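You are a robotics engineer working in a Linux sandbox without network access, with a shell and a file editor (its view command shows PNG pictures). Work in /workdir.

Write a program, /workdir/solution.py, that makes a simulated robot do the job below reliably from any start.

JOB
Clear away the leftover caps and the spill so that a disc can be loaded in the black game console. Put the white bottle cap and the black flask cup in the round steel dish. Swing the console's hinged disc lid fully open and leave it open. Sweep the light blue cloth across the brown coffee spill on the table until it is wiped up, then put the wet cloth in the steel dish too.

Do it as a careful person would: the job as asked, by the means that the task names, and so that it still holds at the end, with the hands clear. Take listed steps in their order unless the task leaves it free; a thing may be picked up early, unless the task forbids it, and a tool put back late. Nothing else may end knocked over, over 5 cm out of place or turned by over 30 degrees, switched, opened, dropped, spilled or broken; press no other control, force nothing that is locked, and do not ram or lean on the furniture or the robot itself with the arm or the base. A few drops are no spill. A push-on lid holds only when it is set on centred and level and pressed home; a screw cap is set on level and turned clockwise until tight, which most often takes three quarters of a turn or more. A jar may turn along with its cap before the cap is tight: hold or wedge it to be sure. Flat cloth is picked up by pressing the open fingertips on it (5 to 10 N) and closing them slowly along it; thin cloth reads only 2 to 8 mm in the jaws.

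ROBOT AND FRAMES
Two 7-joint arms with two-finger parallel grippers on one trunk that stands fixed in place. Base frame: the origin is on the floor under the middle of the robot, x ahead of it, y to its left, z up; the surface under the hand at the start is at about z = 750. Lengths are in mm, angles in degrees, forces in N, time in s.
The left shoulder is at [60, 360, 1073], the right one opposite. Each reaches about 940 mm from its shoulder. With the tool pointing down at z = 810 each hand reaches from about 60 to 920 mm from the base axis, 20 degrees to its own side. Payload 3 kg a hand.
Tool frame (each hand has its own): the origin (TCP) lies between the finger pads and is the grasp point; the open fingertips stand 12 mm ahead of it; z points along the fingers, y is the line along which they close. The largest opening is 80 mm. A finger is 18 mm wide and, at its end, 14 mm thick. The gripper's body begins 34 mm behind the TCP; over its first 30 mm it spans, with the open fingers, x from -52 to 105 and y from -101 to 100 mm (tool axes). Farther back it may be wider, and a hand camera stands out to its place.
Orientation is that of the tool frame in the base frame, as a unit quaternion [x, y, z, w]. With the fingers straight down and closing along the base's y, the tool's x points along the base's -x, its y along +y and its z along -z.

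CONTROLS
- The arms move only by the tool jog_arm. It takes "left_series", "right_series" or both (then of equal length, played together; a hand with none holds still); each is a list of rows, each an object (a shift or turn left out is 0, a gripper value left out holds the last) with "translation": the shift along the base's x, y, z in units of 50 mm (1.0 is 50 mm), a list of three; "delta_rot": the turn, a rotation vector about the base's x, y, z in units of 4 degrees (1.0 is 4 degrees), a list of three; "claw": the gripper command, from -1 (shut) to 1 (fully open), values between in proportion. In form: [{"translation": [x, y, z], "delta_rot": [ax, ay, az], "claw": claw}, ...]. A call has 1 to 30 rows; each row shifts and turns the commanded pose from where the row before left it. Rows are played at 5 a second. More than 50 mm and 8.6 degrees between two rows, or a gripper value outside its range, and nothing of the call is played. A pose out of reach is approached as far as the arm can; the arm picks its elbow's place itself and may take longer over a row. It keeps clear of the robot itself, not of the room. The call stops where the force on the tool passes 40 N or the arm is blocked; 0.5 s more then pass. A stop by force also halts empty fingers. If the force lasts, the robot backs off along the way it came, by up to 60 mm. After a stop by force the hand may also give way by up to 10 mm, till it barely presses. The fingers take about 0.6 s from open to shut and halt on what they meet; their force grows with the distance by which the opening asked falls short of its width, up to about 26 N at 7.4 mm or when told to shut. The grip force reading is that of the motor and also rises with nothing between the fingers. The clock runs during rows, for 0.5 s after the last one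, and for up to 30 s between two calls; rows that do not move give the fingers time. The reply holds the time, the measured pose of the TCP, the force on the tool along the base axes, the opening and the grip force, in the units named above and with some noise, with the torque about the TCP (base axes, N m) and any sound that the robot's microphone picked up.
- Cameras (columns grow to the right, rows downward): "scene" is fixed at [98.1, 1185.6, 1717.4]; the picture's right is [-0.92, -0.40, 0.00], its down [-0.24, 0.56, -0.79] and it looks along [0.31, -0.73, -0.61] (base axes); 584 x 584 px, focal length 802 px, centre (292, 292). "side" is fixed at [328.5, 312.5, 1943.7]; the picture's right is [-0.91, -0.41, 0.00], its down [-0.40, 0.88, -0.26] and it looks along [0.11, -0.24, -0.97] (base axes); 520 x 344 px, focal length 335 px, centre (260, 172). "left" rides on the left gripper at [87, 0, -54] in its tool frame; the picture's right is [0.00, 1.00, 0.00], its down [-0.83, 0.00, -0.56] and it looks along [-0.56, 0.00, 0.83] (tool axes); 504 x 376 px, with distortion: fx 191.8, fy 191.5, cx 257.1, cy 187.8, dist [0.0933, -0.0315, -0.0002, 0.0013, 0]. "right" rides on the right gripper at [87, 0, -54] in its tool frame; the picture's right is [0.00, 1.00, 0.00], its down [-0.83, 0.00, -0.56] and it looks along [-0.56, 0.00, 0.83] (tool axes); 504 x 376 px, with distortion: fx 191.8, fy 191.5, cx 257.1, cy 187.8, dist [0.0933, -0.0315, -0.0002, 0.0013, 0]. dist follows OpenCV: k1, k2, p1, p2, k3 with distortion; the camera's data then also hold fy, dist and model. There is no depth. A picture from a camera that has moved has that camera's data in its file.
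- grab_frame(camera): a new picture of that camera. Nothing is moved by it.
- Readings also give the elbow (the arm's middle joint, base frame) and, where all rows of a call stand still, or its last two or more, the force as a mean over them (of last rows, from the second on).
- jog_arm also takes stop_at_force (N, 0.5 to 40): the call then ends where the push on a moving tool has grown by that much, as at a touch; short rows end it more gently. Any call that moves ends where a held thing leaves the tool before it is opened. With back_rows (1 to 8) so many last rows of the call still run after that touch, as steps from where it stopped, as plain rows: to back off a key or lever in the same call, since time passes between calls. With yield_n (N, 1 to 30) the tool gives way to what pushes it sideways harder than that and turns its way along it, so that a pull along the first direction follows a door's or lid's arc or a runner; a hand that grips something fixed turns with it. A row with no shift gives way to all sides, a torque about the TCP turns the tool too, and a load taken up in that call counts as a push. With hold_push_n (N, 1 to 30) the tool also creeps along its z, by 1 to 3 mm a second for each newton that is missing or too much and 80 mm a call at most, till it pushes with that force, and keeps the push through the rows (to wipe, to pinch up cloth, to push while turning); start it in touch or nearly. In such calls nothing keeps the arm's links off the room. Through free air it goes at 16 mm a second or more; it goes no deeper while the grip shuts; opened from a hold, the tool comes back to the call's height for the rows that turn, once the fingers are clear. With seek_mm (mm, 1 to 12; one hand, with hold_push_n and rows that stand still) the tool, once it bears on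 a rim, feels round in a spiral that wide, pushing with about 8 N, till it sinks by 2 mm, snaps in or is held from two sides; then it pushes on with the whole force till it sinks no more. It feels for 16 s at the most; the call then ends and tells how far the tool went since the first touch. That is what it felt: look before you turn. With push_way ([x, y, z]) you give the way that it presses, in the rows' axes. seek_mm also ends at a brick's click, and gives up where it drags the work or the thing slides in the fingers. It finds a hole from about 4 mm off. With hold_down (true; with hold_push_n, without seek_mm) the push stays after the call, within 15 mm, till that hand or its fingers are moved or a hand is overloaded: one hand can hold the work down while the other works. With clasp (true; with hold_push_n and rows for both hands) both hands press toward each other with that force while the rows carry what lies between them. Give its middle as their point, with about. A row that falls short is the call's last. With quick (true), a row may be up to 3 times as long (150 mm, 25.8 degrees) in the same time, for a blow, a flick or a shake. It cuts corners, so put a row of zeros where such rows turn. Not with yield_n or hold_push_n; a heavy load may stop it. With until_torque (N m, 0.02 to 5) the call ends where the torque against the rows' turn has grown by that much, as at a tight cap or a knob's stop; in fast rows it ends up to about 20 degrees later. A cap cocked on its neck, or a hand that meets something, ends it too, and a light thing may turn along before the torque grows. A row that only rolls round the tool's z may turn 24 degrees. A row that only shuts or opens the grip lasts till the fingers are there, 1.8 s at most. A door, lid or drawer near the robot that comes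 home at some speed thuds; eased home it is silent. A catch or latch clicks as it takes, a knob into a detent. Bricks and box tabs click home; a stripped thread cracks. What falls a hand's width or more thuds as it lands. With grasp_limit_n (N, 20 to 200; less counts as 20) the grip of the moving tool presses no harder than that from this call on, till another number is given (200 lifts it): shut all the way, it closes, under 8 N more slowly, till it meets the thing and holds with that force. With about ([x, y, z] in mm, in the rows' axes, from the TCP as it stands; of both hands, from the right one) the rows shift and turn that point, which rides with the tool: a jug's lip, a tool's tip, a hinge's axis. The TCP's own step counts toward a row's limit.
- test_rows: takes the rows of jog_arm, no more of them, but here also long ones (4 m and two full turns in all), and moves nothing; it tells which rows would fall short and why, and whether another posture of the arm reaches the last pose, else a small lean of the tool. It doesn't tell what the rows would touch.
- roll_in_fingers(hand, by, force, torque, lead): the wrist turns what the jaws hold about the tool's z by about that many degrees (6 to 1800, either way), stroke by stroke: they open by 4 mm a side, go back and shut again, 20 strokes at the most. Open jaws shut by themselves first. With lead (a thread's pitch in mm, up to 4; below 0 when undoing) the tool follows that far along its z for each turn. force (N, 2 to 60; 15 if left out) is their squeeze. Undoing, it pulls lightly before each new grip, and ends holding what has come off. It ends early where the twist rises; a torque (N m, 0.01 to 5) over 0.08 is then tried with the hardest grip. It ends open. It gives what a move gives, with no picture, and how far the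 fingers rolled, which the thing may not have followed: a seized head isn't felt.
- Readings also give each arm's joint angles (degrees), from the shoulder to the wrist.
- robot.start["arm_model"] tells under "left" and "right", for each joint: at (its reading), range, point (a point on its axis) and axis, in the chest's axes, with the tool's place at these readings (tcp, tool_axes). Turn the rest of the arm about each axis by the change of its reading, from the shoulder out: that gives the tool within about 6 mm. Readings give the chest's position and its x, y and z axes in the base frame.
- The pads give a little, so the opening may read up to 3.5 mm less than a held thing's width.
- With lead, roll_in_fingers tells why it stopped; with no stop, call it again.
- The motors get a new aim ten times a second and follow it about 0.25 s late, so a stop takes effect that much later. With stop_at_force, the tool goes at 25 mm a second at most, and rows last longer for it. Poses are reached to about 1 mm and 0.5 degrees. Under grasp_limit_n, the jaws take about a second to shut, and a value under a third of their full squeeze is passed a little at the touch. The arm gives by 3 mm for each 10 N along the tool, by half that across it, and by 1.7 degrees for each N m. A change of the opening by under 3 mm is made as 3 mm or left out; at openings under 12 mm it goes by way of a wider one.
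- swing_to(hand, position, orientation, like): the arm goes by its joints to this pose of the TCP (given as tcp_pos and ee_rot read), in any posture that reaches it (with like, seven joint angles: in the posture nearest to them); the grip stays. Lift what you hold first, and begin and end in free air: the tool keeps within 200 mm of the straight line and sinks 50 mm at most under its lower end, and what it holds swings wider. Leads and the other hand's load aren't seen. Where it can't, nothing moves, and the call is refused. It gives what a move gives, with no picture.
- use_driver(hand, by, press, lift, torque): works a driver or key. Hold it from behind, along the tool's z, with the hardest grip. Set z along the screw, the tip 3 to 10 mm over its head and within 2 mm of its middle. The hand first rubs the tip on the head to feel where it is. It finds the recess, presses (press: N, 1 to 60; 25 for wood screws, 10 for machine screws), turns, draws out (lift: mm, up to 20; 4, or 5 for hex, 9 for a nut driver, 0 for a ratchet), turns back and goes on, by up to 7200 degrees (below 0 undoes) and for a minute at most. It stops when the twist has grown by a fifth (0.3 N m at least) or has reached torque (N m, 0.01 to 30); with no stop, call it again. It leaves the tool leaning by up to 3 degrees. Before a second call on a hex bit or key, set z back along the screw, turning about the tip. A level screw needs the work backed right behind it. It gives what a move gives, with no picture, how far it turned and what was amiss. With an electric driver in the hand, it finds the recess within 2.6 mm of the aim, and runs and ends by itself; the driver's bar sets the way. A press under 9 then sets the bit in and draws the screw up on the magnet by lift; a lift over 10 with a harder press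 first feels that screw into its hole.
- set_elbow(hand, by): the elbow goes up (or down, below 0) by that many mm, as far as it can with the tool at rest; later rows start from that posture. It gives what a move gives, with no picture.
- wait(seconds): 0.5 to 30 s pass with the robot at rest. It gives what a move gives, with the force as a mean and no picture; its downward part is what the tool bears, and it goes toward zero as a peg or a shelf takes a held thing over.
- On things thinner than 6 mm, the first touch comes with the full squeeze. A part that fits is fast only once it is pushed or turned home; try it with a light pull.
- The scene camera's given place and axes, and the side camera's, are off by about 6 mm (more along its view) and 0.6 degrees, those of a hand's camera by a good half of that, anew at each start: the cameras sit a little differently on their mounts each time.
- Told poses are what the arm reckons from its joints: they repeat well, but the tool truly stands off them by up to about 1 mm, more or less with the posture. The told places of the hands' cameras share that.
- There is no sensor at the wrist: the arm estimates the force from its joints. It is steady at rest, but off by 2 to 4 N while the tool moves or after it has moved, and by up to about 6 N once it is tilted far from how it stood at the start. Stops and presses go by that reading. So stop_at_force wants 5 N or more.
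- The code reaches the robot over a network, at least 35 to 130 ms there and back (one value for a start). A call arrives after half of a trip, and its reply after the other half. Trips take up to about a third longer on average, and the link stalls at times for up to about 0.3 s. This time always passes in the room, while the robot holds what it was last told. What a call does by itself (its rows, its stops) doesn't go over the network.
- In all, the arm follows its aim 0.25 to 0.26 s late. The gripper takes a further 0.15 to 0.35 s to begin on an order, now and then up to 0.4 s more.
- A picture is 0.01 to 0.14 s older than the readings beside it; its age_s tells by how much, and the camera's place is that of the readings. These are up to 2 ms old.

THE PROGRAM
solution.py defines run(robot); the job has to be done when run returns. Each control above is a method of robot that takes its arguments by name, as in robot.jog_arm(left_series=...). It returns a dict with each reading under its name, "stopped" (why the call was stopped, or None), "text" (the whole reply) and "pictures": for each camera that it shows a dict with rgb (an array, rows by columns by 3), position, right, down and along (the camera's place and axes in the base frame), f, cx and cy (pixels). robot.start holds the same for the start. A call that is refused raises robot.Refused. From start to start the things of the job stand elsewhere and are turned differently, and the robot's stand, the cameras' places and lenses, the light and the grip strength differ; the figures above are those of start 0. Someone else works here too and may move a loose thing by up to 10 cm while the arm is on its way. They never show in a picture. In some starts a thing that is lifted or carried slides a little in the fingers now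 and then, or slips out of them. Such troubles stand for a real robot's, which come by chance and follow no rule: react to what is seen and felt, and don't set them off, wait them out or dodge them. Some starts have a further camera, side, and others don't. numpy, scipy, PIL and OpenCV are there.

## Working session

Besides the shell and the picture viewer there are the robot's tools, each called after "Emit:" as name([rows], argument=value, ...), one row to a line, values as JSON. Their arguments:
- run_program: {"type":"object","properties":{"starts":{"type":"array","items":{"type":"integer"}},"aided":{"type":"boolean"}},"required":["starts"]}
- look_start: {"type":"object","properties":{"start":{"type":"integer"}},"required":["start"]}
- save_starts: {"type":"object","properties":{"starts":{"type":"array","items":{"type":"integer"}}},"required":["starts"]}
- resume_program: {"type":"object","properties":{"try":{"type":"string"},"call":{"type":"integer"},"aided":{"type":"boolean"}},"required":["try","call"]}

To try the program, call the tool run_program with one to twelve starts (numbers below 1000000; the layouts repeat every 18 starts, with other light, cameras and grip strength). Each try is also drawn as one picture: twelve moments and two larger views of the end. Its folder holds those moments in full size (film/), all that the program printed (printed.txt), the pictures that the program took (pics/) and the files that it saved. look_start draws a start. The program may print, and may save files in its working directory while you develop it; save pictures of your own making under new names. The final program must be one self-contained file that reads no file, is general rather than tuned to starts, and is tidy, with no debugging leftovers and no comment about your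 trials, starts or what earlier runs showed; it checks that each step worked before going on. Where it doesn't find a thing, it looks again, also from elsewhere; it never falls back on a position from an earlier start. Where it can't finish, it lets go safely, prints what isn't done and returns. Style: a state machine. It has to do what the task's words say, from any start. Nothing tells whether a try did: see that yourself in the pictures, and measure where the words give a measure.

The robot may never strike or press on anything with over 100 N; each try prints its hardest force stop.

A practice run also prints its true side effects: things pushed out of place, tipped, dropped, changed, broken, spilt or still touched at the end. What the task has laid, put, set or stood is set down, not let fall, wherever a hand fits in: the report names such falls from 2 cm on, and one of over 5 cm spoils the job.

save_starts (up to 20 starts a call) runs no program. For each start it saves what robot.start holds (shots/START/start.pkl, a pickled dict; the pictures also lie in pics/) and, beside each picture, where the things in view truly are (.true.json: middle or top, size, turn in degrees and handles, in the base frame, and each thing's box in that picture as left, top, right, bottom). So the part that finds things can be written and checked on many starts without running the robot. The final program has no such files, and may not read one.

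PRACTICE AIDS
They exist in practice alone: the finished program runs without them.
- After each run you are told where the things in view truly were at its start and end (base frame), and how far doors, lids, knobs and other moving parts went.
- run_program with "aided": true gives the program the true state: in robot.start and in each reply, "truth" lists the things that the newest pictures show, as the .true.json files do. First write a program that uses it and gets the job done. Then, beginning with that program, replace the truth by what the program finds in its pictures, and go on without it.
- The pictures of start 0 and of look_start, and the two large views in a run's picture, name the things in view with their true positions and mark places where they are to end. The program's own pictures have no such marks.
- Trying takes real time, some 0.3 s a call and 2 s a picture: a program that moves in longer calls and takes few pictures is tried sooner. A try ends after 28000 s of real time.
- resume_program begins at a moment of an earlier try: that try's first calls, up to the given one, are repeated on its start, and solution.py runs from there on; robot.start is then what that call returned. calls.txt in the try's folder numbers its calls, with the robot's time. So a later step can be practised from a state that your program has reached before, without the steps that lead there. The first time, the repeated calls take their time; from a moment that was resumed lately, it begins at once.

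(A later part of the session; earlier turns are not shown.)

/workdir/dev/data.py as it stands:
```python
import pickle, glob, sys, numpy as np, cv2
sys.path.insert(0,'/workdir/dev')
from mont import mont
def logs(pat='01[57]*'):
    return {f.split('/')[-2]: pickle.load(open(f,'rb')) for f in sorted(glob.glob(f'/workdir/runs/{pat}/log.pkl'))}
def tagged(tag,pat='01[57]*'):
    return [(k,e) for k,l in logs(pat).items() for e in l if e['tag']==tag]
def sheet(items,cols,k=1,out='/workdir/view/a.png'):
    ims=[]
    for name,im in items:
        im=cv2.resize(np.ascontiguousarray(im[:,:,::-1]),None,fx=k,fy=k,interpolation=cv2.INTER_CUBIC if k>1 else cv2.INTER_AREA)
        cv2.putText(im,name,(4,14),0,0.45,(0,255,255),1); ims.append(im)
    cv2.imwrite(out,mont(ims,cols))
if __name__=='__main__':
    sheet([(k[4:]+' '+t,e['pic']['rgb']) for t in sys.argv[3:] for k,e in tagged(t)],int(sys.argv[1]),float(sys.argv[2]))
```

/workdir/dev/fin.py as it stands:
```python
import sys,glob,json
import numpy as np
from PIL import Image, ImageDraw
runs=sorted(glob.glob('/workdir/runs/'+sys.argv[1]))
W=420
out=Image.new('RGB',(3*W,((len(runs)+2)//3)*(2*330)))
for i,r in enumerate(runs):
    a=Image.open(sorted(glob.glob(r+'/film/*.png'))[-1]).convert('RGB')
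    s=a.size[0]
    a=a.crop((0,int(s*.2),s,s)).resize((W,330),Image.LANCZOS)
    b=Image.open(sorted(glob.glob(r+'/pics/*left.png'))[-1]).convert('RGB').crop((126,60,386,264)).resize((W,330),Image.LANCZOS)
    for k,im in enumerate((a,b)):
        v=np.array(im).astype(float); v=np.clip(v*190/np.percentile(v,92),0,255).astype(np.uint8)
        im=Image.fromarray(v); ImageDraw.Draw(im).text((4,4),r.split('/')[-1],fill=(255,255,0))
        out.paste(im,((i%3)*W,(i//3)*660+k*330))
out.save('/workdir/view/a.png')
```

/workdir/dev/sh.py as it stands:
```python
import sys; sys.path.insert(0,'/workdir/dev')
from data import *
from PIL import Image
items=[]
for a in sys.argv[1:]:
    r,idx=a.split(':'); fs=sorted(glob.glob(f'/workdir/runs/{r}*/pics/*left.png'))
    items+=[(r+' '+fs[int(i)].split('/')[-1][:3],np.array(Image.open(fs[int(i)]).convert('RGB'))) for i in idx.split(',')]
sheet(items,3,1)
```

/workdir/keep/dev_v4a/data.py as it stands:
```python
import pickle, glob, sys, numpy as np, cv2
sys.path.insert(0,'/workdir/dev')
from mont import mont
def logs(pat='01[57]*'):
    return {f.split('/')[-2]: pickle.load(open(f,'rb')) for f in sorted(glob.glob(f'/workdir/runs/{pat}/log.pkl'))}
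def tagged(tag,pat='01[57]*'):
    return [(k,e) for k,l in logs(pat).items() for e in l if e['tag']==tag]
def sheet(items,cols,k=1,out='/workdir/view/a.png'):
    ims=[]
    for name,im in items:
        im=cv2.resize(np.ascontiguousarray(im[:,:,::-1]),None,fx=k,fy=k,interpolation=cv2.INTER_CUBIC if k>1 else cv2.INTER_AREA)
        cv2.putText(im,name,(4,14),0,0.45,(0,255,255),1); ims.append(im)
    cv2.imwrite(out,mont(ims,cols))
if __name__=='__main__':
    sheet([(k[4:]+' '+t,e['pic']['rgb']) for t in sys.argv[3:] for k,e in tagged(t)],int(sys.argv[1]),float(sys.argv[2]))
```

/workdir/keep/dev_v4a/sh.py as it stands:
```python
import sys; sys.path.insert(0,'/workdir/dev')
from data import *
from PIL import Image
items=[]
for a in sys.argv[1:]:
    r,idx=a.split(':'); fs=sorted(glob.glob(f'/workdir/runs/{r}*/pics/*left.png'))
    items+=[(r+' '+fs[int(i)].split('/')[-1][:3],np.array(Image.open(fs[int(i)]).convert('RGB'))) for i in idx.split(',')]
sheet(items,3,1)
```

```bash
cd /workdir && sed -i 's|a=a.crop((0,int(s\*.2),s,s)).resize((W,330),Image.LANCZOS)|a=a.crop(a.getbbox()); a=a.crop((0,int(a.size[1]*.2),a.size[0],a.size[1])).resize((W,330),Image.LANCZOS)|' dev/fin.py && python3 dev/fin.py '075*'
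```

```text
(no output)
```

View /workdir/view/a.png

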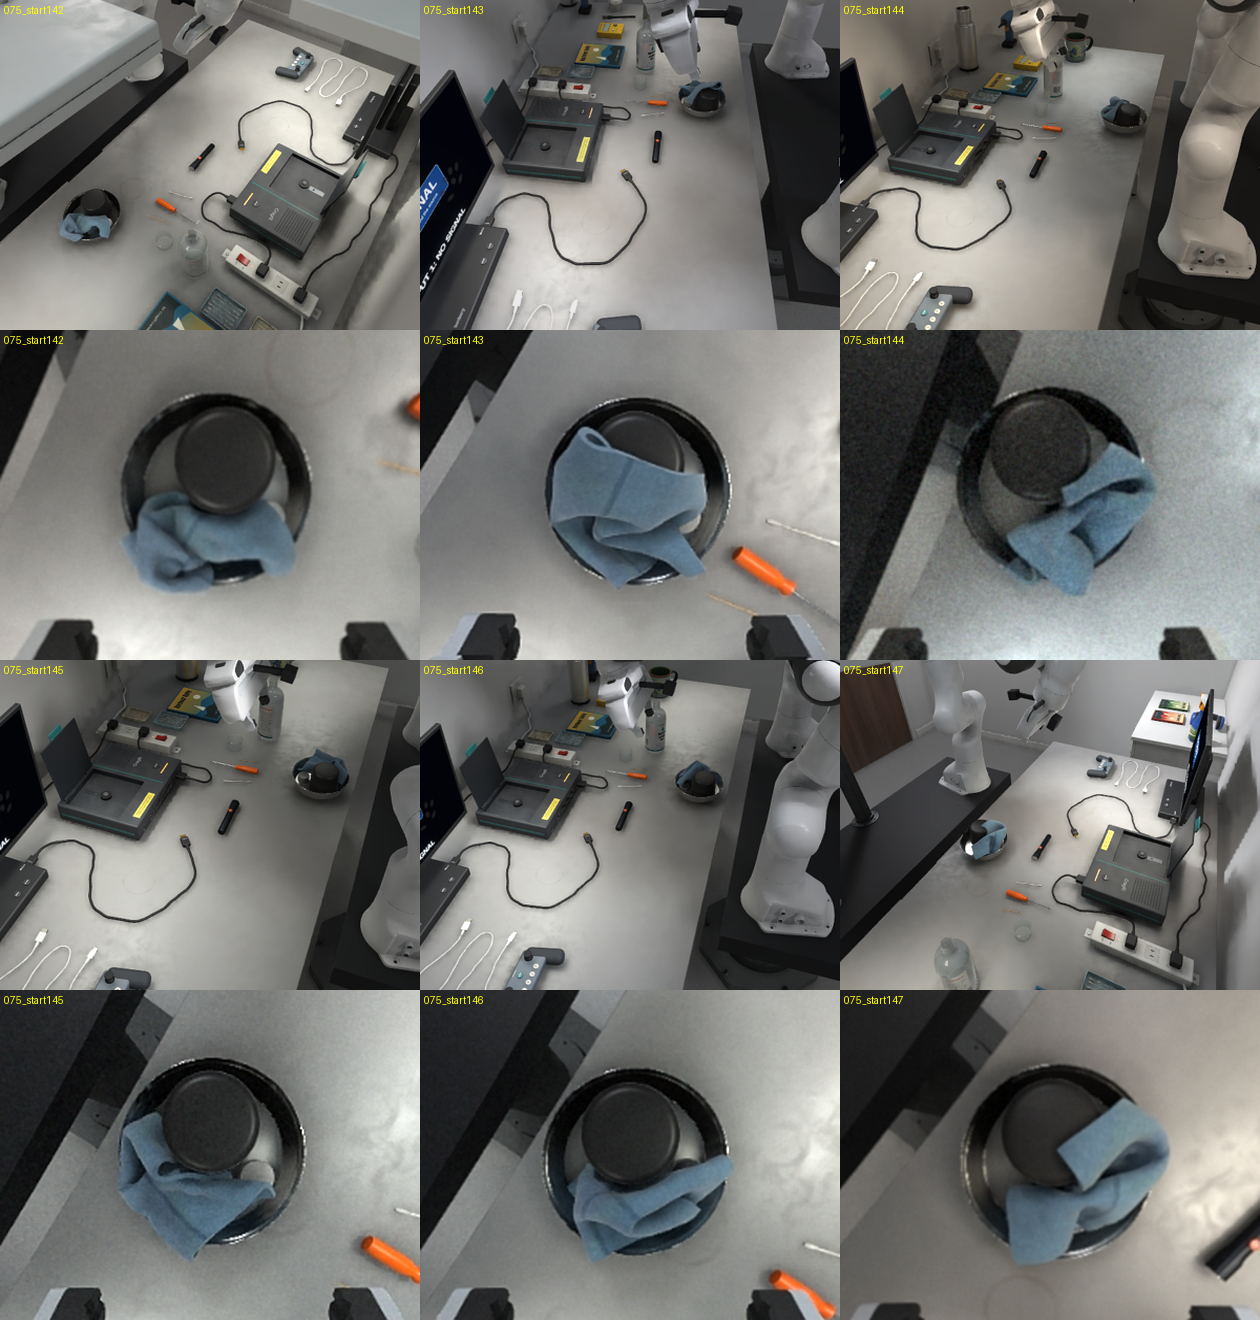

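```bash
cd /workdir && grep -n -B4 -A6 -i "left the tool" runs/075_start145/calls.txt | cut -c1-220; echo; tail -32 runs/075_start142/calls.txt | cut -c1-170
```

```text
93 182.8 s jog_arm
94 190.3 s jog_arm
95 194.2 s jog_arm
96 199.7 s jog_arm
97 201.9 s jog_arm
98 205.4 s jog_arm
99 207.2 s swing_to
100 210.6 s jog_arm
101 210.6 s grab_frame
102 210.8 s test_rows
103 212.1 s jog_arm
104 216.7 s jog_arm
105 218.4 s jog_arm
106 220.4 s jog_arm
107 220.4 s grab_frame
108 220.6 s test_rows
109 221.9 s jog_arm
110 226.5 s jog_arm
111 228.2 s jog_arm
112 230.2 s jog_arm
113 230.2 s grab_frame
114 230.4 s test_rows
115 232.0 s jog_arm
116 240.1 s jog_arm
117 241.8 s jog_arm
118 247.4 s jog_arm
119 249.0 s jog_arm
120 257.6 s jog_arm
121 259.1 s jog_arm
122 259.2 s grab_frame
123 260.0 s jog_arm
124 263.5 s jog_arm
```

Emit:
run_program(starts=[148,149,150,151,152,153])

```text
start 148: the program ran to its end; ended at 446 s after 259 calls; force stops 0; side effects: none; picture: runs/076_start148/film.png
truly, at the start (base frame, mm): bottle cap middle [750.0, 120.0, 819.0], turned -90.0 degrees; steel parts dish middle [290.0, -217.0, 771.0], turned 156.0 degrees; flask cup middle [820.0, 170.0, 844.0], turned -90.0 degrees; disc lid middle [796.0, 153.0, 809.0], turned to -0.0 degrees (shut 0.0, open 100.0); microfibre cloth middle [350.0, 378.0, 753.0], its own corners [[254.0, 461.0, 754.0], [266.0, 283.0, 753.0], [445.0, 295.0, 755.0], [434.0, 474.0, 753.0]], 100% lying open; alcohol bottle middle [582.0, -292.0, 846.0], turned -156.0 degrees; small glass dish middle [575.0, -195.0, 767.0], turned -90.0 degrees; hook pick middle [545.0, -105.0, 758.0], turned 1.0 degrees; wooden toothpick middle [515.0, -152.0, 751.0], turned 13.0 degrees; cotton bud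 middle [520.0, -58.0, 752.0], turned 17.0 degrees; console power plug middle [657.0, 2.0, 779.0], turned -90.0 degrees; console power cord middle [692.0, -54.0, 763.0]; console power button middle [722.0, 16.0, 807.0], slid to -0.0 (shut 0.0, open 2.0); console video plug middle [565.0, 197.0, 755.0], turned -140.0 degrees; torch button middle [495.0, 70.0, 770.0], slid to -0.0 (shut 0.0, open 2.0); power strip switch middle [772.0, -125.0, 783.0], turned to 12.0 degrees (shut -12.0, open 12.0)
truly, at the end (base frame, mm): bottle cap middle [334.0, -232.0, 773.0], turned -111.0 degrees; steel parts dish middle [290.0, -217.0, 771.0], turned 156.0 degrees; flask cup middle [512.0, -465.0, 787.0], turned 37.0 degrees; disc lid middle [796.0, 153.0, 809.0], turned to -0.0 degrees (shut 0.0, open 100.0); microfibre cloth middle [350.0, 378.0, 753.0], its own corners [[254.0, 461.0, 754.0], [266.0, 283.0, 753.0], [445.0, 295.0, 755.0], [434.0, 474.0, 753.0]], 100% lying open; flowered mug middle [559.0, -670.0, 802.0], turned -131.0 degrees; torch button middle [495.0, 70.0, 770.0], slid to -0.0 (shut 0.0, open 2.0); console video plug middle [565.0, 197.0, 755.0], turned -140.0 degrees; pocket torch middle [495.0, 85.0, 760.0], turned -90.0 degrees; alcohol bottle middle [582.0, -292.0, 846.0], turned -156.0 degrees
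truly, parts that move: disc lid turns from 0 (shut) to 100 (open) degrees: -0 at the start, -0 to -0 on the way, -0 at the end; console power button slides from 0 (shut) to 2 (open) mm: -0 at the start, -0 to -0 on the way, -0 at the end; torch button slides from 0 (shut) to 2 (open) mm: -0 at the start, -0 to -0 on the way, -0 at the end; power strip switch turns from -12 (shut) to 12 (open) degrees: 12 at the start, 12 to 12 on the way, 12 at the end; blue case lid turns from 0 (shut) to 178 (open) degrees: -0 at the start, -0 to -0 on the way, -0 at the end; monitor power button slides from 0 (shut) to 2 (open) mm: -0 at the start, -0 to -0 on the way, -0 at the end; right thumb stick turns from 0 (shut) to 20 (open) degrees: 0 at the start, 0 to 0 on the way, 0 at the end; number four button slides from 0 (shut) to 2 (open) mm: -0 at the start, -0 to -0 on the way, -0 at the end
put_cap: stopped in row 12 (left hand): the held thing left the tool; the commanded pose is now the measured one
put_cup: stopped in row 4 (left hand): the held thing left the tool; the commanded pose is now the measured one
take_cup: the cup is nowhere to be seen
take_cup: the cup is nowhere to be seen
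take_cup: the cup is nowhere to be seen
take_cup: the cup is nowhere to be seen
take_cup: the cup is nowhere to be seen
take_cup: the cup is nowhere to be seen
take_cup: the cup is nowhere to be seen
take_cup: the cup is nowhere to be seen
take_cup: the cup is nowhere to be seen
take_cup: the cup is nowhere to be seen
take_cup: the cup is nowhere to be seen
Not done: put the flask cup in the dish; open the disc lid; wipe up the spill; put the cloth in the dish

start 149: the program ran to its end; ended at 205 s after 104 calls; force stops 0; side effects: none; picture: runs/076_start149/film.png
truly, at the start (base frame, mm): bottle cap middle [750.0, 170.0, 819.0], turned -90.0 degrees; steel parts dish middle [296.0, 84.0, 771.0], turned 89.0 degrees; flask cup middle [820.0, 220.0, 844.0], turned -90.0 degrees; disc lid middle [796.0, 203.0, 809.0], turned to -0.0 degrees (shut 0.0, open 100.0); microfibre cloth middle [350.0, 428.0, 753.0], its own corners [[254.0, 511.0, 754.0], [266.0, 333.0, 753.0], [445.0, 345.0, 755.0], [434.0, 524.0, 753.0]], 100% lying open; torch button middle [495.0, 120.0, 770.0], slid to -0.0 (shut 0.0, open 2.0); hook pick middle [545.0, -55.0, 758.0], turned 1.0 degrees; cotton bud middle [520.0, -8.0, 752.0], turned 17.0 degrees; pocket torch middle [495.0, 135.0, 760.0], turned -90.0 degrees; console power plug middle [657.0, 52.0, 779.0], turned -90.0 degrees; wooden toothpick middle [515.0, -102.0, 751.0], turned 13.0 degrees; console power button middle [722.0, 66.0, 807.0], slid to -0.0 (shut 0.0, open 2.0); small glass dish middle [575.0, -145.0, 767.0], turned -90.0 degrees; console power cord middle [692.0, -4.0, 763.0]; alcohol bottle middle [595.0, -267.0, 846.0], turned -156.0 degrees; console video plug middle [565.0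, 247.0, 755.0], turned -140.0 degrees
truly, at the end (base frame, mm): bottle cap middle [335.0, 68.0, 773.0], turned -117.0 degrees; steel parts dish middle [295.0, 86.0, 771.0], turned 90.0 degrees; flask cup middle [274.0, 103.0, 799.0], turned -135.0 degrees; disc lid middle [889.0, 203.0, 890.0], turned to 100.0 degrees (shut 0.0, open 100.0); microfibre cloth middle [321.0, 83.0, 800.0], its own corners [[309.0, 62.0, 770.0], [274.0, 103.0, 837.0], [324.0, 35.0, 768.0], [366.0, 41.0, 799.0]], 26% lying open; flowered mug middle [559.0, -620.0, 802.0], turned -131.0 degrees; torch button middle [495.0, 120.0, 770.0], slid to -0.0 (shut 0.0, open 2.0); pocket torch middle [495.0, 135.0, 760.0], turned -90.0 degrees; console video plug middle [565.0, 247.0, 755.0], turned -140.0 degrees; alcohol bottle middle [595.0, -267.0, 846.0], turned -156.0 degrees
truly, parts that move: disc lid turns from 0 (shut) to 100 (open) degrees: -0 at the start, -0 to 100 on the way, 100 at the end; torch button slides from 0 (shut) to 2 (open) mm: -0 at the start, -0 to -0 on the way, -0 at the end; console power button slides from 0 (shut) to 2 (open) mm: -0 at the start, -0 to -0 on the way, -0 at the end; power strip switch turns from -12 (shut) to 12 (open) degrees: 12 at the start, 12 to 12 on the way, 12 at the end; monitor power button slides from 0 (shut) to 2 (open) mm: -0 at the start, -0 to -0 on the way, -0 at the end; disc spindle turns from 0 (shut) to 360 (open) degrees: 0 at the start, 0 to 0 on the way, 0 at the end; right thumb stick turns from 0 (shut) to 20 (open) degrees: 0 at the start, 0 to 0 on the way, 0 at the end; number four button slides from 0 (shut) to 2 (open) mm: -0 at the start, -0 to -0 on the way, -0 at the end
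put_cap: stopped in row 5 (left hand): the held thing left the tool; the commanded pose is now the measured one
All done.

start 150: the program ran to its end; ended at 257 s after 127 calls; force stops 0; side effects: none; picture: runs/076_start150/film.png
truly, at the start (base frame, mm): bottle cap middle [800.0, 220.0, 819.0], turned -90.0 degrees; steel parts dish middle [369.0, 34.0, 771.0], turned 51.0 degrees; flask cup middle [870.0, 270.0, 844.0], turned -90.0 degrees; disc lid middle [846.0, 253.0, 809.0], turned to -0.0 degrees (shut 0.0, open 100.0); microfibre cloth middle [400.0, 478.0, 753.0], its own corners [[304.0, 561.0, 754.0], [316.0, 383.0, 753.0], [495.0, 395.0, 755.0], [484.0, 574.0, 753.0]], 100% lying open; alcohol bottle middle [637.0, -196.0, 846.0], turned -110.0 degrees; small glass dish middle [625.0, -95.0, 767.0], turned -90.0 degrees; hook pick middle [595.0, -5.0, 758.0], turned 1.0 degrees; wooden toothpick middle [565.0, -52.0, 751.0], turned 13.0 degrees; cotton bud middle [570.0, 42.0, 752.0], turned 17.0 degrees; console power plug middle [707.0, 102.0, 779.0], turned -90.0 degrees; power strip switch middle [822.0, -25.0, 783.0], turned to 12.0 degrees (shut -12.0, open 12.0); console power button middle [772.0, 116.0, 807.0], slid to -0.0 (shut 0.0, open 2.0); console power cord middle [742.0, 46.0, 763.0]
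truly, at the end (base frame, mm): bottle cap middle [403.0, 76.0, 773.0], turned -127.0 degrees; steel parts dish middle [371.0, 40.0, 771.0], turned 49.0 degrees; flask cup middle [355.0, 59.0, 797.0], turned -127.0 degrees; disc lid middle [940.0, 253.0, 890.0], turned to 100.0 degrees (shut 0.0, open 100.0); microfibre cloth middle [391.0, 10.0, 786.0], its own corners [[425.0, 54.0, 774.0], [345.0, -47.0, 781.0], [424.0, 48.0, 767.0], [449.0, 43.0, 815.0]], 23% lying open; flowered mug middle [609.0, -570.0, 802.0], turned -132.0 degrees; torch button middle [545.0, 170.0, 770.0], slid to -0.0 (shut 0.0, open 2.0); pocket torch middle [545.0, 185.0, 760.0], turned -90.0 degrees; console video plug middle [615.0, 297.0, 755.0], turned -140.0 degrees; cotton bud middle [570.0, 42.0, 752.0], turned 17.0 degrees
truly, parts that move: disc lid turns from 0 (shut) to 100 (open) degrees: -0 at the start, -0 to 100 on the way, 100 at the end; power strip switch turns from -12 (shut) to 12 (open) degrees: 12 at the start, 12 to 12 on the way, 12 at the end; console power button slides from 0 (shut) to 2 (open) mm: -0 at the start, -0 to -0 on the way, -0 at the end; torch button slides from 0 (shut) to 2 (open) mm: -0 at the start, -0 to -0 on the way, -0 at the end; monitor power button slides from 0 (shut) to 2 (open) mm: -0 at the start, -0 to -0 on the way, -0 at the end; monitor screen turns from -3 (shut) to 12 (open) degrees: -0 at the start, -0 to -0 on the way, -0 at the end; disc spindle turns from 0 (shut) to 360 (open) degrees: 0 at the start, 0 to 0 on the way, 0 at the end; right thumb stick turns from 0 (shut) to 20 (open) degrees: 0 at the start, 0 to 0 on the way, 0 at the end
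fold_cloth: the cloth is not in the fingers
All done.

start 151: the program ran to its end; ended at 200 s after 101 calls; force stops 0; side effects: none; picture: runs/076_start151/film.png
truly, at the start (base frame, mm): bottle cap middle [750.0, 120.0, 819.0], turned -90.0 degrees; steel parts dish middle [323.0, -50.0, 771.0], turned -160.0 degrees; flask cup middle [820.0, 170.0, 844.0], turned -90.0 degrees; disc lid middle [796.0, 153.0, 809.0], turned to -0.0 degrees (shut 0.0, open 100.0); microfibre cloth middle [350.0, 378.0, 753.0], its own corners [[254.0, 461.0, 754.0], [266.0, 283.0, 753.0], [445.0, 295.0, 755.0], [434.0, 474.0, 753.0]], 100% lying open; alcohol bottle middle [497.0, -251.0, 846.0], turned -173.0 degrees; hook pick middle [545.0, -105.0, 758.0], turned 1.0 degrees; cotton bud middle [520.0, -58.0, 752.0], turned 17.0 degrees; torch button middle [495.0, 70.0, 770.0], slid to -0.0 (shut 0.0, open 2.0); wooden toothpick middle [515.0, -152.0, 751.0], turned 13.0 degrees; pocket torch middle [495.0, 85.0, 760.0], turned -90.0 degrees; console power plug middle [657.0, 2.0, 779.0], turned -90.0 degrees; small glass dish middle [575.0, -195.0, 767.0], turned -90.0 degrees; console power button middle [722.0, 16.0, 807.0], slid to -0.0 (shut 0.0, open 2.0); console power cord middle [692.0, -54.0, 763.0]; console video plug middle [565.0, 197.0, 755.0], turned -140.0 degrees
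truly, at the end (base frame, mm): bottle cap middle [363.0, -25.0, 773.0], turned -64.0 degrees; steel parts dish middle [323.0, -48.0, 771.0], turned -159.0 degrees; flask cup middle [309.0, -28.0, 797.0], turned -138.0 degrees; disc lid middle [890.0, 153.0, 890.0], turned to 100.0 degrees (shut 0.0, open 100.0); microfibre cloth middle [327.0, -84.0, 790.0], its own corners [[347.0, -64.0, 766.0], [299.0, -65.0, 767.0], [363.0, -90.0, 767.0], [394.0, -68.0, 796.0]], 20% lying open; flowered mug middle [559.0, -670.0, 802.0], turned -131.0 degrees; torch button middle [495.0, 70.0, 770.0], slid to -0.0 (shut 0.0, open 2.0); console video plug middle [565.0, 197.0, 755.0], turned -140.0 degrees; pocket torch middle [495.0, 85.0, 760.0], turned -90.0 degrees; alcohol bottle middle [497.0, -251.0, 846.0], turned -173.0 degrees
truly, parts that move: disc lid turns from 0 (shut) to 100 (open) degrees: -0 at the start, -0 to 100 on the way, 100 at the end; torch button slides from 0 (shut) to 2 (open) mm: -0 at the start, -0 to -0 on the way, -0 at the end; console power button slides from 0 (shut) to 2 (open) mm: -0 at the start, -0 to -0 on the way, -0 at the end; power strip switch turns from -12 (shut) to 12 (open) degrees: 12 at the start, 12 to 12 on the way, 12 at the end; monitor power button slides from 0 (shut) to 2 (open) mm: -0 at the start, -0 to -0 on the way, -0 at the end; disc spindle turns from 0 (shut) to 360 (open) degrees: -0 at the start, -0 to -0 on the way, -0 at the end; right thumb stick turns from 0 (shut) to 20 (open) degrees: 0 at the start, 0 to 0 on the way, 0 at the end; number four button slides from 0 (shut) to 2 (open) mm: -0 at the start, -0 to -0 on the way, -0 at the end
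All done.

start 152: the program ran to its end; ended at 144 s after 101 calls; force stops 0; side effects: none; picture: runs/076_start152/film.png
truly, at the start (base frame, mm): bottle cap middle [750.0, 170.0, 819.0], turned -90.0 degrees; steel parts dish middle [357.0, -162.0, 771.0], turned -171.0 degrees; flask cup middle [820.0, 220.0, 844.0], turned -90.0 degrees; disc lid middle [796.0, 203.0, 809.0], turned to -0.0 degrees (shut 0.0, open 100.0); microfibre cloth middle [350.0, 428.0, 753.0], its own corners [[254.0, 511.0, 754.0], [266.0, 333.0, 753.0], [445.0, 345.0, 755.0], [434.0, 524.0, 753.0]], 100% lying open; alcohol bottle middle [527.0, -238.0, 846.0], turned -38.0 degrees; hook pick middle [545.0, -55.0, 758.0], turned 1.0 degrees; small glass dish middle [575.0, -145.0, 767.0], turned -90.0 degrees; wooden toothpick middle [515.0, -102.0, 751.0], turned 13.0 degrees; cotton bud middle [520.0, -8.0, 752.0], turned 17.0 degrees; console power plug middle [657.0, 52.0, 779.0], turned -90.0 degrees; torch button middle [495.0, 120.0, 770.0], slid to -0.0 (shut 0.0, open 2.0); console power button middle [722.0, 66.0, 807.0], slid to -0.0 (shut 0.0, open 2.0); console power cord middle [692.0, -4.0, 763.0]; pocket torch middle [495.0, 135.0, 760.0], turned -90.0 degrees; power strip switch middle [772.0, -75.0, 783.0], turned to 12.0 degrees (shut -12.0, open 12.0)
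truly, at the end (base frame, mm): bottle cap middle [403.0, -164.0, 773.0], turned -102.0 degrees; steel parts dish middle [358.0, -161.0, 771.0], turned -173.0 degrees; flask cup middle [354.0, -170.0, 806.0], turned -135.0 degrees; disc lid middle [796.0, 203.0, 809.0], turned to -0.0 degrees (shut 0.0, open 100.0); microfibre cloth middle [350.0, 428.0, 753.0], its own corners [[254.0, 511.0, 754.0], [266.0, 333.0, 753.0], [445.0, 345.0, 755.0], [434.0, 524.0, 753.0]], 100% lying open; flowered mug middle [559.0, -620.0, 802.0], turned -132.0 degrees; pocket torch middle [495.0, 135.0, 760.0], turned -90.0 degrees; console video plug middle [565.0, 247.0, 755.0], turned -140.0 degrees; alcohol bottle middle [527.0, -238.0, 846.0], turned -38.0 degrees
truly, parts that move: disc lid turns from 0 (shut) to 100 (open) degrees: -0 at the start, -0 to -0 on the way, -0 at the end; torch button slides from 0 (shut) to 2 (open) mm: -0 at the start, -0 to -0 on the way, -0 at the end; console power button slides from 0 (shut) to 2 (open) mm: -0 at the start, -0 to -0 on the way, -0 at the end; power strip switch turns from -12 (shut) to 12 (open) degrees: 12 at the start, 12 to 12 on the way, 12 at the end; blue case lid turns from 0 (shut) to 178 (open) degrees: -0 at the start, -0 to -0 on the way, -0 at the end; monitor power button slides from 0 (shut) to 2 (open) mm: -0 at the start, -0 to -0 on the way, -0 at the end
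Not done: put the flask cup in the dish; open the disc lid; wipe up the spill; put the cloth in the dish

start 153: the program ran to its end; ended at 226 s after 112 calls; force stops 0; side effects: none; picture: runs/076_start153/film.png
truly, at the start (base frame, mm): bottle cap middle [750.0, 220.0, 819.0], turned -90.0 degrees; steel parts dish middle [353.0, -77.0, 771.0], turned 23.0 degrees; flask cup middle [820.0, 270.0, 844.0], turned -90.0 degrees; disc lid middle [796.0, 253.0, 809.0], turned to -0.0 degrees (shut 0.0, open 100.0); microfibre cloth middle [350.0, 478.0, 753.0], its own corners [[254.0, 561.0, 754.0], [266.0, 383.0, 753.0], [445.0, 395.0, 755.0], [434.0, 574.0, 753.0]], 100% lying open; hook pick middle [545.0, -5.0, 758.0], turned 1.0 degrees; right thumb stick middle [557.0, 691.0, 791.0], turned to 0.0 degrees (shut 0.0, open 20.0); cotton bud middle [520.0, 42.0, 752.0], turned 17.0 degrees; wooden toothpick middle [515.0, -52.0, 751.0], turned 13.0 degrees; right stick dome middle [557.0, 691.0, 778.0], turned to -0.0 degrees (shut 0.0, open 20.0); number four button middle [532.0, 706.0, 779.0], slid to -0.0 (shut 0.0, open 2.0); small glass dish middle [575.0, -95.0, 767.0], turned -90.0 degrees; console power plug middle [657.0, 102.0, 779.0], turned -90.0 degrees; number three button middle [532.0, 725.0, 779.0], slid to -0.0 (shut 0.0, open 2.0); pocket torch middle [495.0, 185.0, 760.0], turned -90.0 degrees
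truly, at the end (base frame, mm): bottle cap middle [399.0, -61.0, 777.0], turned -103.0 degrees; steel parts dish middle [351.0, -74.0, 771.0], turned 25.0 degrees; flask cup middle [342.0, -51.0, 797.0], turned -125.0 degrees; disc lid middle [890.0, 253.0, 890.0], turned to 100.0 degrees (shut 0.0, open 100.0); microfibre cloth middle [364.0, -104.0, 790.0], its own corners [[409.0, -52.0, 790.0], [320.0, -155.0, 794.0], [389.0, -72.0, 785.0], [421.0, -118.0, 796.0]], 22% lying open; flowered mug middle [559.0, -570.0, 802.0], turned -131.0 degrees; torch button middle [495.0, 170.0, 770.0], slid to -0.0 (shut 0.0, open 2.0); pocket torch middle [495.0, 185.0, 760.0], turned -90.0 degrees; console video plug middle [565.0, 297.0, 755.0], turned -140.0 degrees; alcohol bottle middle [589.0, -306.0, 846.0], turned 161.0 degrees; cotton bud middle [520.0, 42.0, 752.0], turned 17.0 degrees; console power plug middle [657.0, 102.0, 779.0], turned -90.0 degrees; hook pick middle [545.0, -5.0, 758.0], turned 1.0 degrees; console power button middle [722.0, 116.0, 807.0], slid to -0.0 (shut 0.0, open 2.0)
truly, parts that move: disc lid turns from 0 (shut) to 100 (open) degrees: -0 at the start, -0 to 100 on the way, 100 at the end; right thumb stick turns from 0 (shut) to 20 (open) degrees: 0 at the start, 0 to 0 on the way, 0 at the end; right stick dome turns from 0 (shut) to 20 (open) degrees: -0 at the start, -0 to -0 on the way, -0 at the end; number four button slides from 0 (shut) to 2 (open) mm: -0 at the start, -0 to -0 on the way, -0 at the end; number three button slides from 0 (shut) to 2 (open) mm: -0 at the start, -0 to -0 on the way, -0 at the end; console power button slides from 0 (shut) to 2 (open) mm: -0 at the start, -0 to -0 on the way, -0 at the end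; power strip switch turns from -12 (shut) to 12 (open) degrees: 12 at the start, 12 to 12 on the way, 12 at the end; torch button slides from 0 (shut) to 2 (open) mm: -0 at the start, -0 to -0 on the way, -0 at the end
All done.
```

View /workdir/runs/076_start152/film.png

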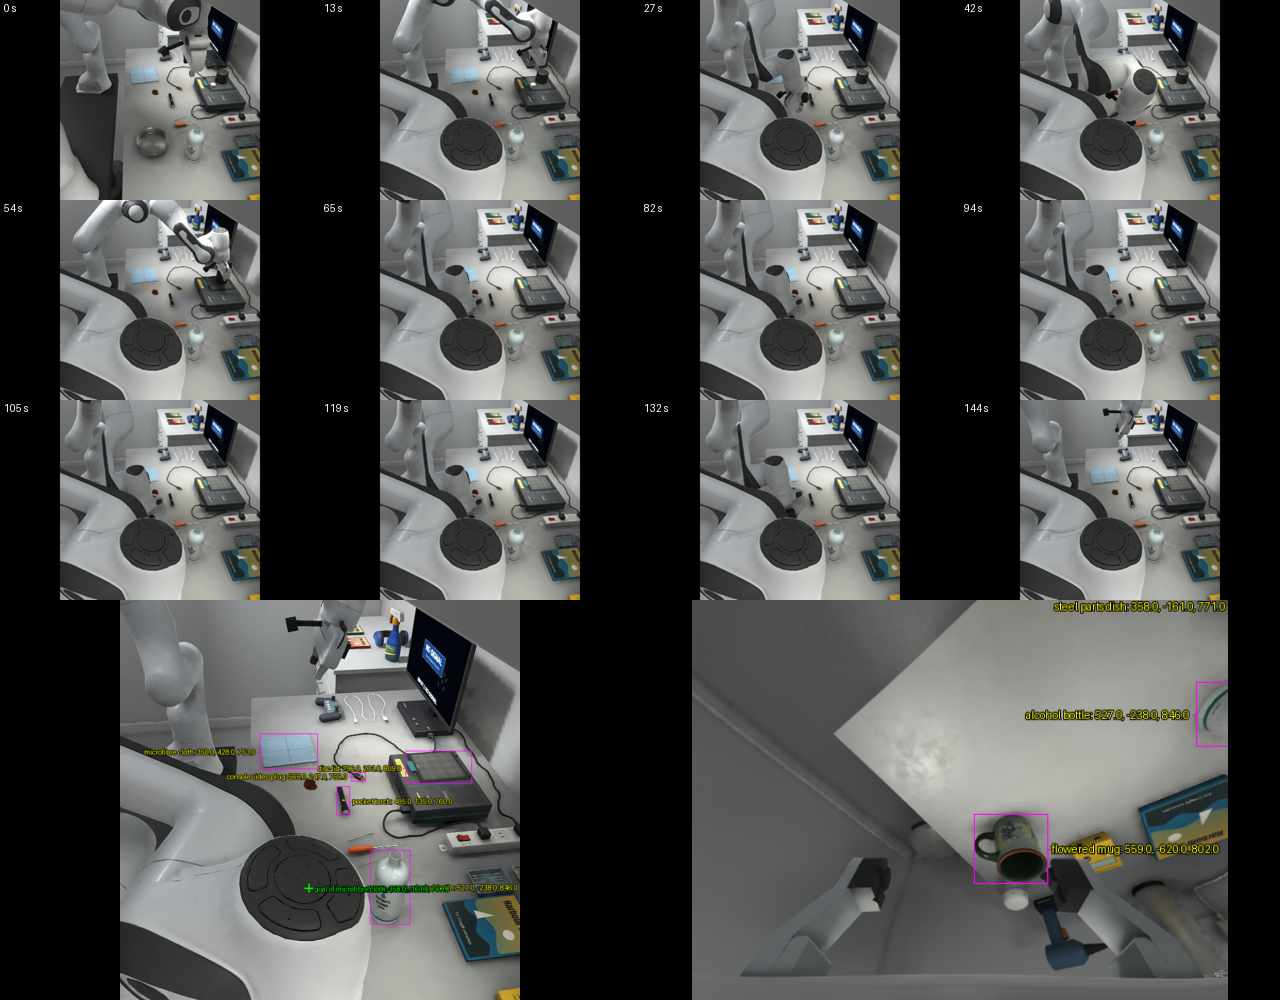

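```bash
cd /workdir && ls runs/076_start152/pics | grep left.png | tr '\n' ' '; echo; sed -n 20,70p runs/076_start152/calls.txt | tr '\n' ';'; python3 dev/sh.py 076_start152:7,8,9,10,11,12,13,14,-1
```

```text
000_left.png 004_left.png 006_left.png 009_left.png 011_left.png 014_left.png 023_left.png 032_left.png 034_left.png 038_left.png 047_left.png 053_left.png 059_left.png 065_left.png 071_left.png 077_left.png 083_left.png 089_left.png 095_left.png 101_left.png 107_left.png 113_left.png 
20 31.8 s jog_arm;21 33.8 s jog_arm;22 36.0 s jog_arm;23 37.4 s jog_arm;24 38.5 s jog_arm;25 41.9 s jog_arm;26 41.9 s grab_frame;27 45.8 s jog_arm;28 45.8 s grab_frame;29 46.4 s test_rows;30 48.2 s jog_arm;31 48.2 s grab_frame;32 49.7 s jog_arm;33 52.6 s jog_arm;34 54.3 s jog_arm;35 55.4 s jog_arm;36 59.4 s jog_arm;37 61.4 s jog_arm;38 61.5 s grab_frame;39 62.8 s jog_arm;40 64.8 s jog_arm;41 65.8 s jog_arm;42 67.1 s jog_arm;43 67.2 s grab_frame;44 68.5 s jog_arm;45 70.5 s jog_arm;46 71.5 s jog_arm;47 72.9 s jog_arm;48 72.9 s grab_frame;49 74.2 s jog_arm;50 76.2 s jog_arm;51 77.2 s jog_arm;52 78.5 s jog_arm;53 78.8 s grab_frame;54 80.0 s jog_arm;55 82.0 s jog_arm;56 83.2 s jog_arm;57 84.5 s jog_arm;58 84.6 s grab_frame;59 85.9 s jog_arm;60 88.0 s jog_arm;61 88.9 s jog_arm;62 90.4 s jog_arm;63 90.5 s grab_frame;64 91.8 s jog_arm;65 93.8 s jog_arm;66 94.8 s jog_arm;67 96.1 s jog_arm;68 96.2 s grab_frame;69 97.5 s jog_arm;70 99.5 s jog_arm;
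```

View /workdir/view/a.png

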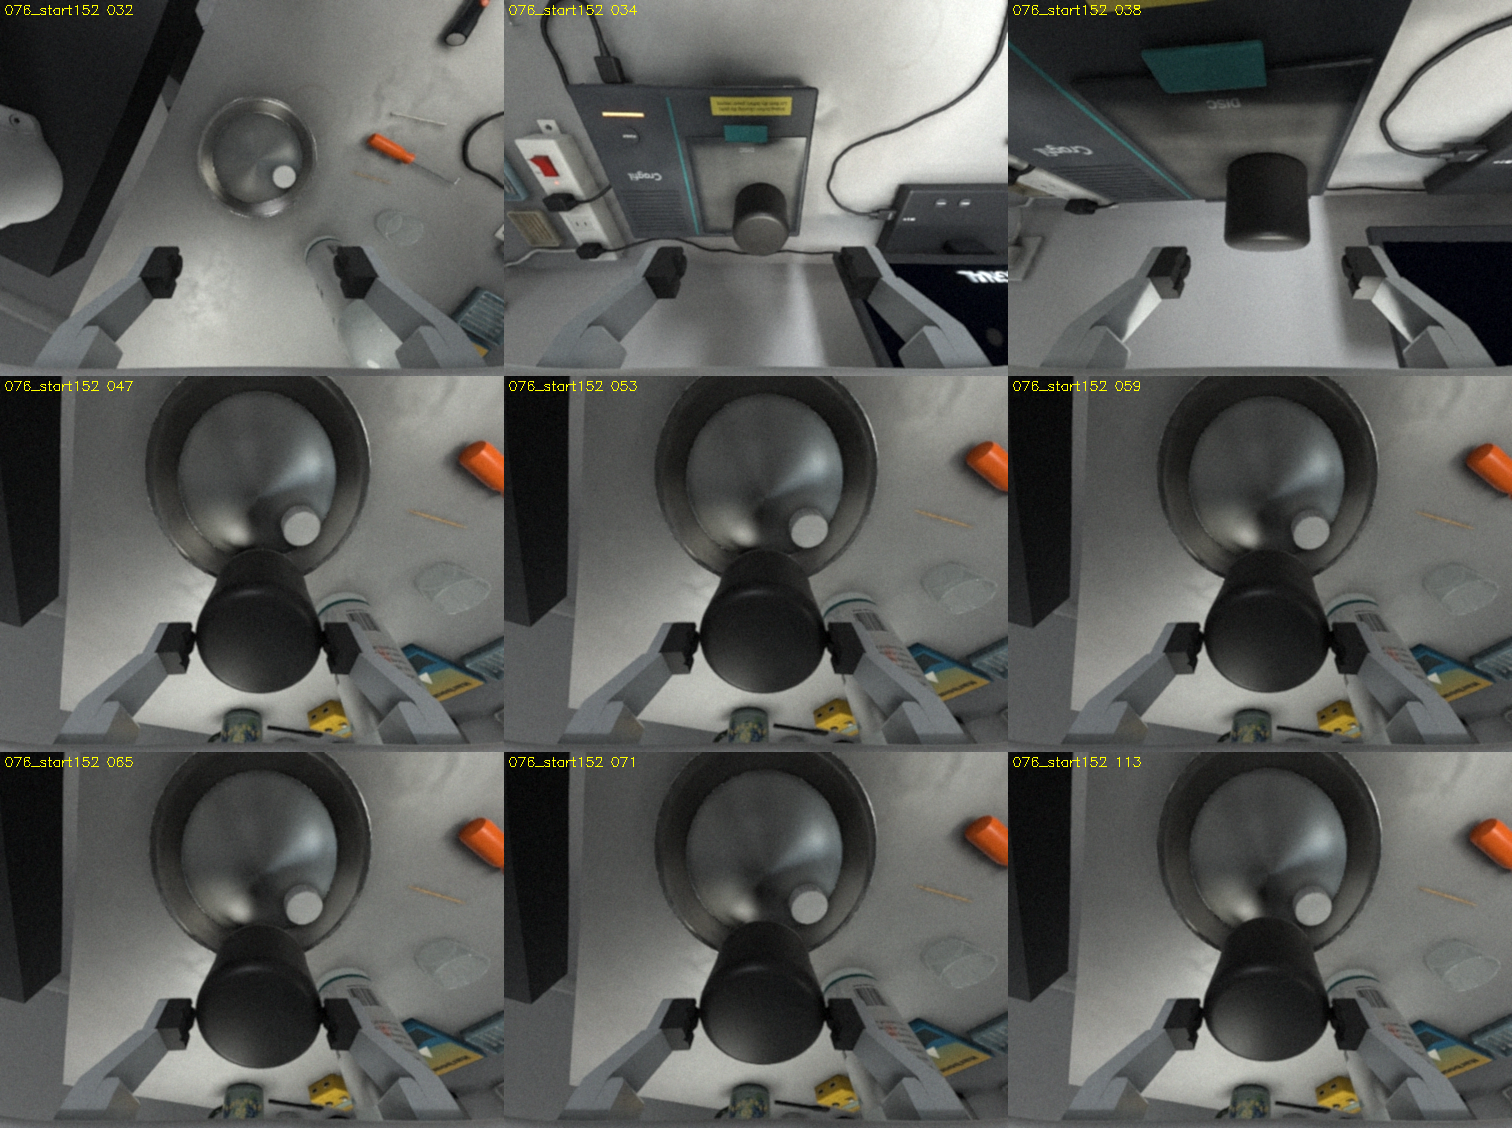

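```bash
cd /workdir && cat dev/exp.sh; ls dev/e*.py | tr '\n' ' '; cat $(ls -t dev/e[0-9]*.py | head -1); python3 dev/sh.py 076_start152:10 076_start151:10 076_start153:10 075_start143:10 075_start146:10 075_start147:10
```

```text
#!/bin/sh
cd /workdir; cat dev/p_head.py dev/p_see.py dev/p_arm.py dev/p_job.py dev/p_exp.py $1 > solution.py; python3 -m py_compile solution.py
dev/e1.py dev/e10.py dev/e11.py dev/e12.py dev/e13.py dev/e14.py dev/e2.py dev/e3.py dev/e4.py dev/e5.py dev/e6.py dev/e7.py dev/e8.py dev/e9.py dev/ed.py dev/ends.py # closed loop: lay things on their sides, then let the job recover
TRIES = 12
def verbose(job):
    global find_lying
    fl0, spot0, log = find_lying, job.spot, []
    def find_lying(view, feet, shape, tones):
        r = fl0(view, feet, shape, tones)
        if shape is CAP or r[2] > .75: print('      lying %.2f' % r[2], r[0].round().tolist(), r[1])
        return r
    def spot(name, near, reach):
        p = spot0(name, near, reach)
        if name != 'dish': print('   ', name, reach, None if p is None else p.round().tolist(), job.axes.get(name))
        return p
    job.spot = spot
def setup(robot, s):
    l = pickle.load(open(f'/workdir/runs/040_start{s}/log.pkl', 'rb'))
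    job = Job(robot); job.camera.calibrate(l[0]['pic']); job.places = dict(l[3]['places'])
    e = [e for e in l if e['found'].get('console') is not None][1]; job.console = find_console(View(e['pic'], job.camera, e['gap']), e['found']['console'], 140, 0.6)
    job.places['cup'] = job.console.point(80, 0, LID_TOP); job.arm.first_joints = [-11.7, -17.8, -1.8, 121.2, -0.6, 76.6, -13.3]
    del job.todo[next(iter(job.todo))]
    for k in list(job.todo)[2:]: del job.todo[k]
    job.prepare = job.take_cap
    return job
def lay(job, name, place, h):
    global lean_at
    arm, l0 = job.arm, lean_at
    if name == 'cap': lean_at = lambda p: 35
    state = getattr(job, 'take_' + name)
    while not job.load: state()
    lean_at = l0; g = job.grasp_tilt; pos = at(place, 0); t = max(g - 80, -52) if name == 'cap' else g - 58
    try:
        arm.travel(at(pos, 920), aim(t / 2, h)); arm.move(at(pos, 860), aim(t, h), step=20)
        arm.move(at(pos, TABLE + 22), step=6, stop_at_force=6)
    except Trouble as t: print(t)
    print(name, 'laid from z', arm.pos[2], g)
    job.release(80); arm.move(arm.pos + 40 * arm.rot.apply(-UP) + 20 * UP, step=15); arm.move(arm.pos + 70 * UP, aim(-15, h))
def run(robot):
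    job = setup(robot, '116'); job.places['cap'] = np.array([420., -100, 750]); job.places['cup'] = np.array([600., 200, 750])
    job.todo.update({'lid': job.check_lid, 'wipe': job.take_cloth, 'cloth': job.check_cloth})
    verbose(job); job.run()
```

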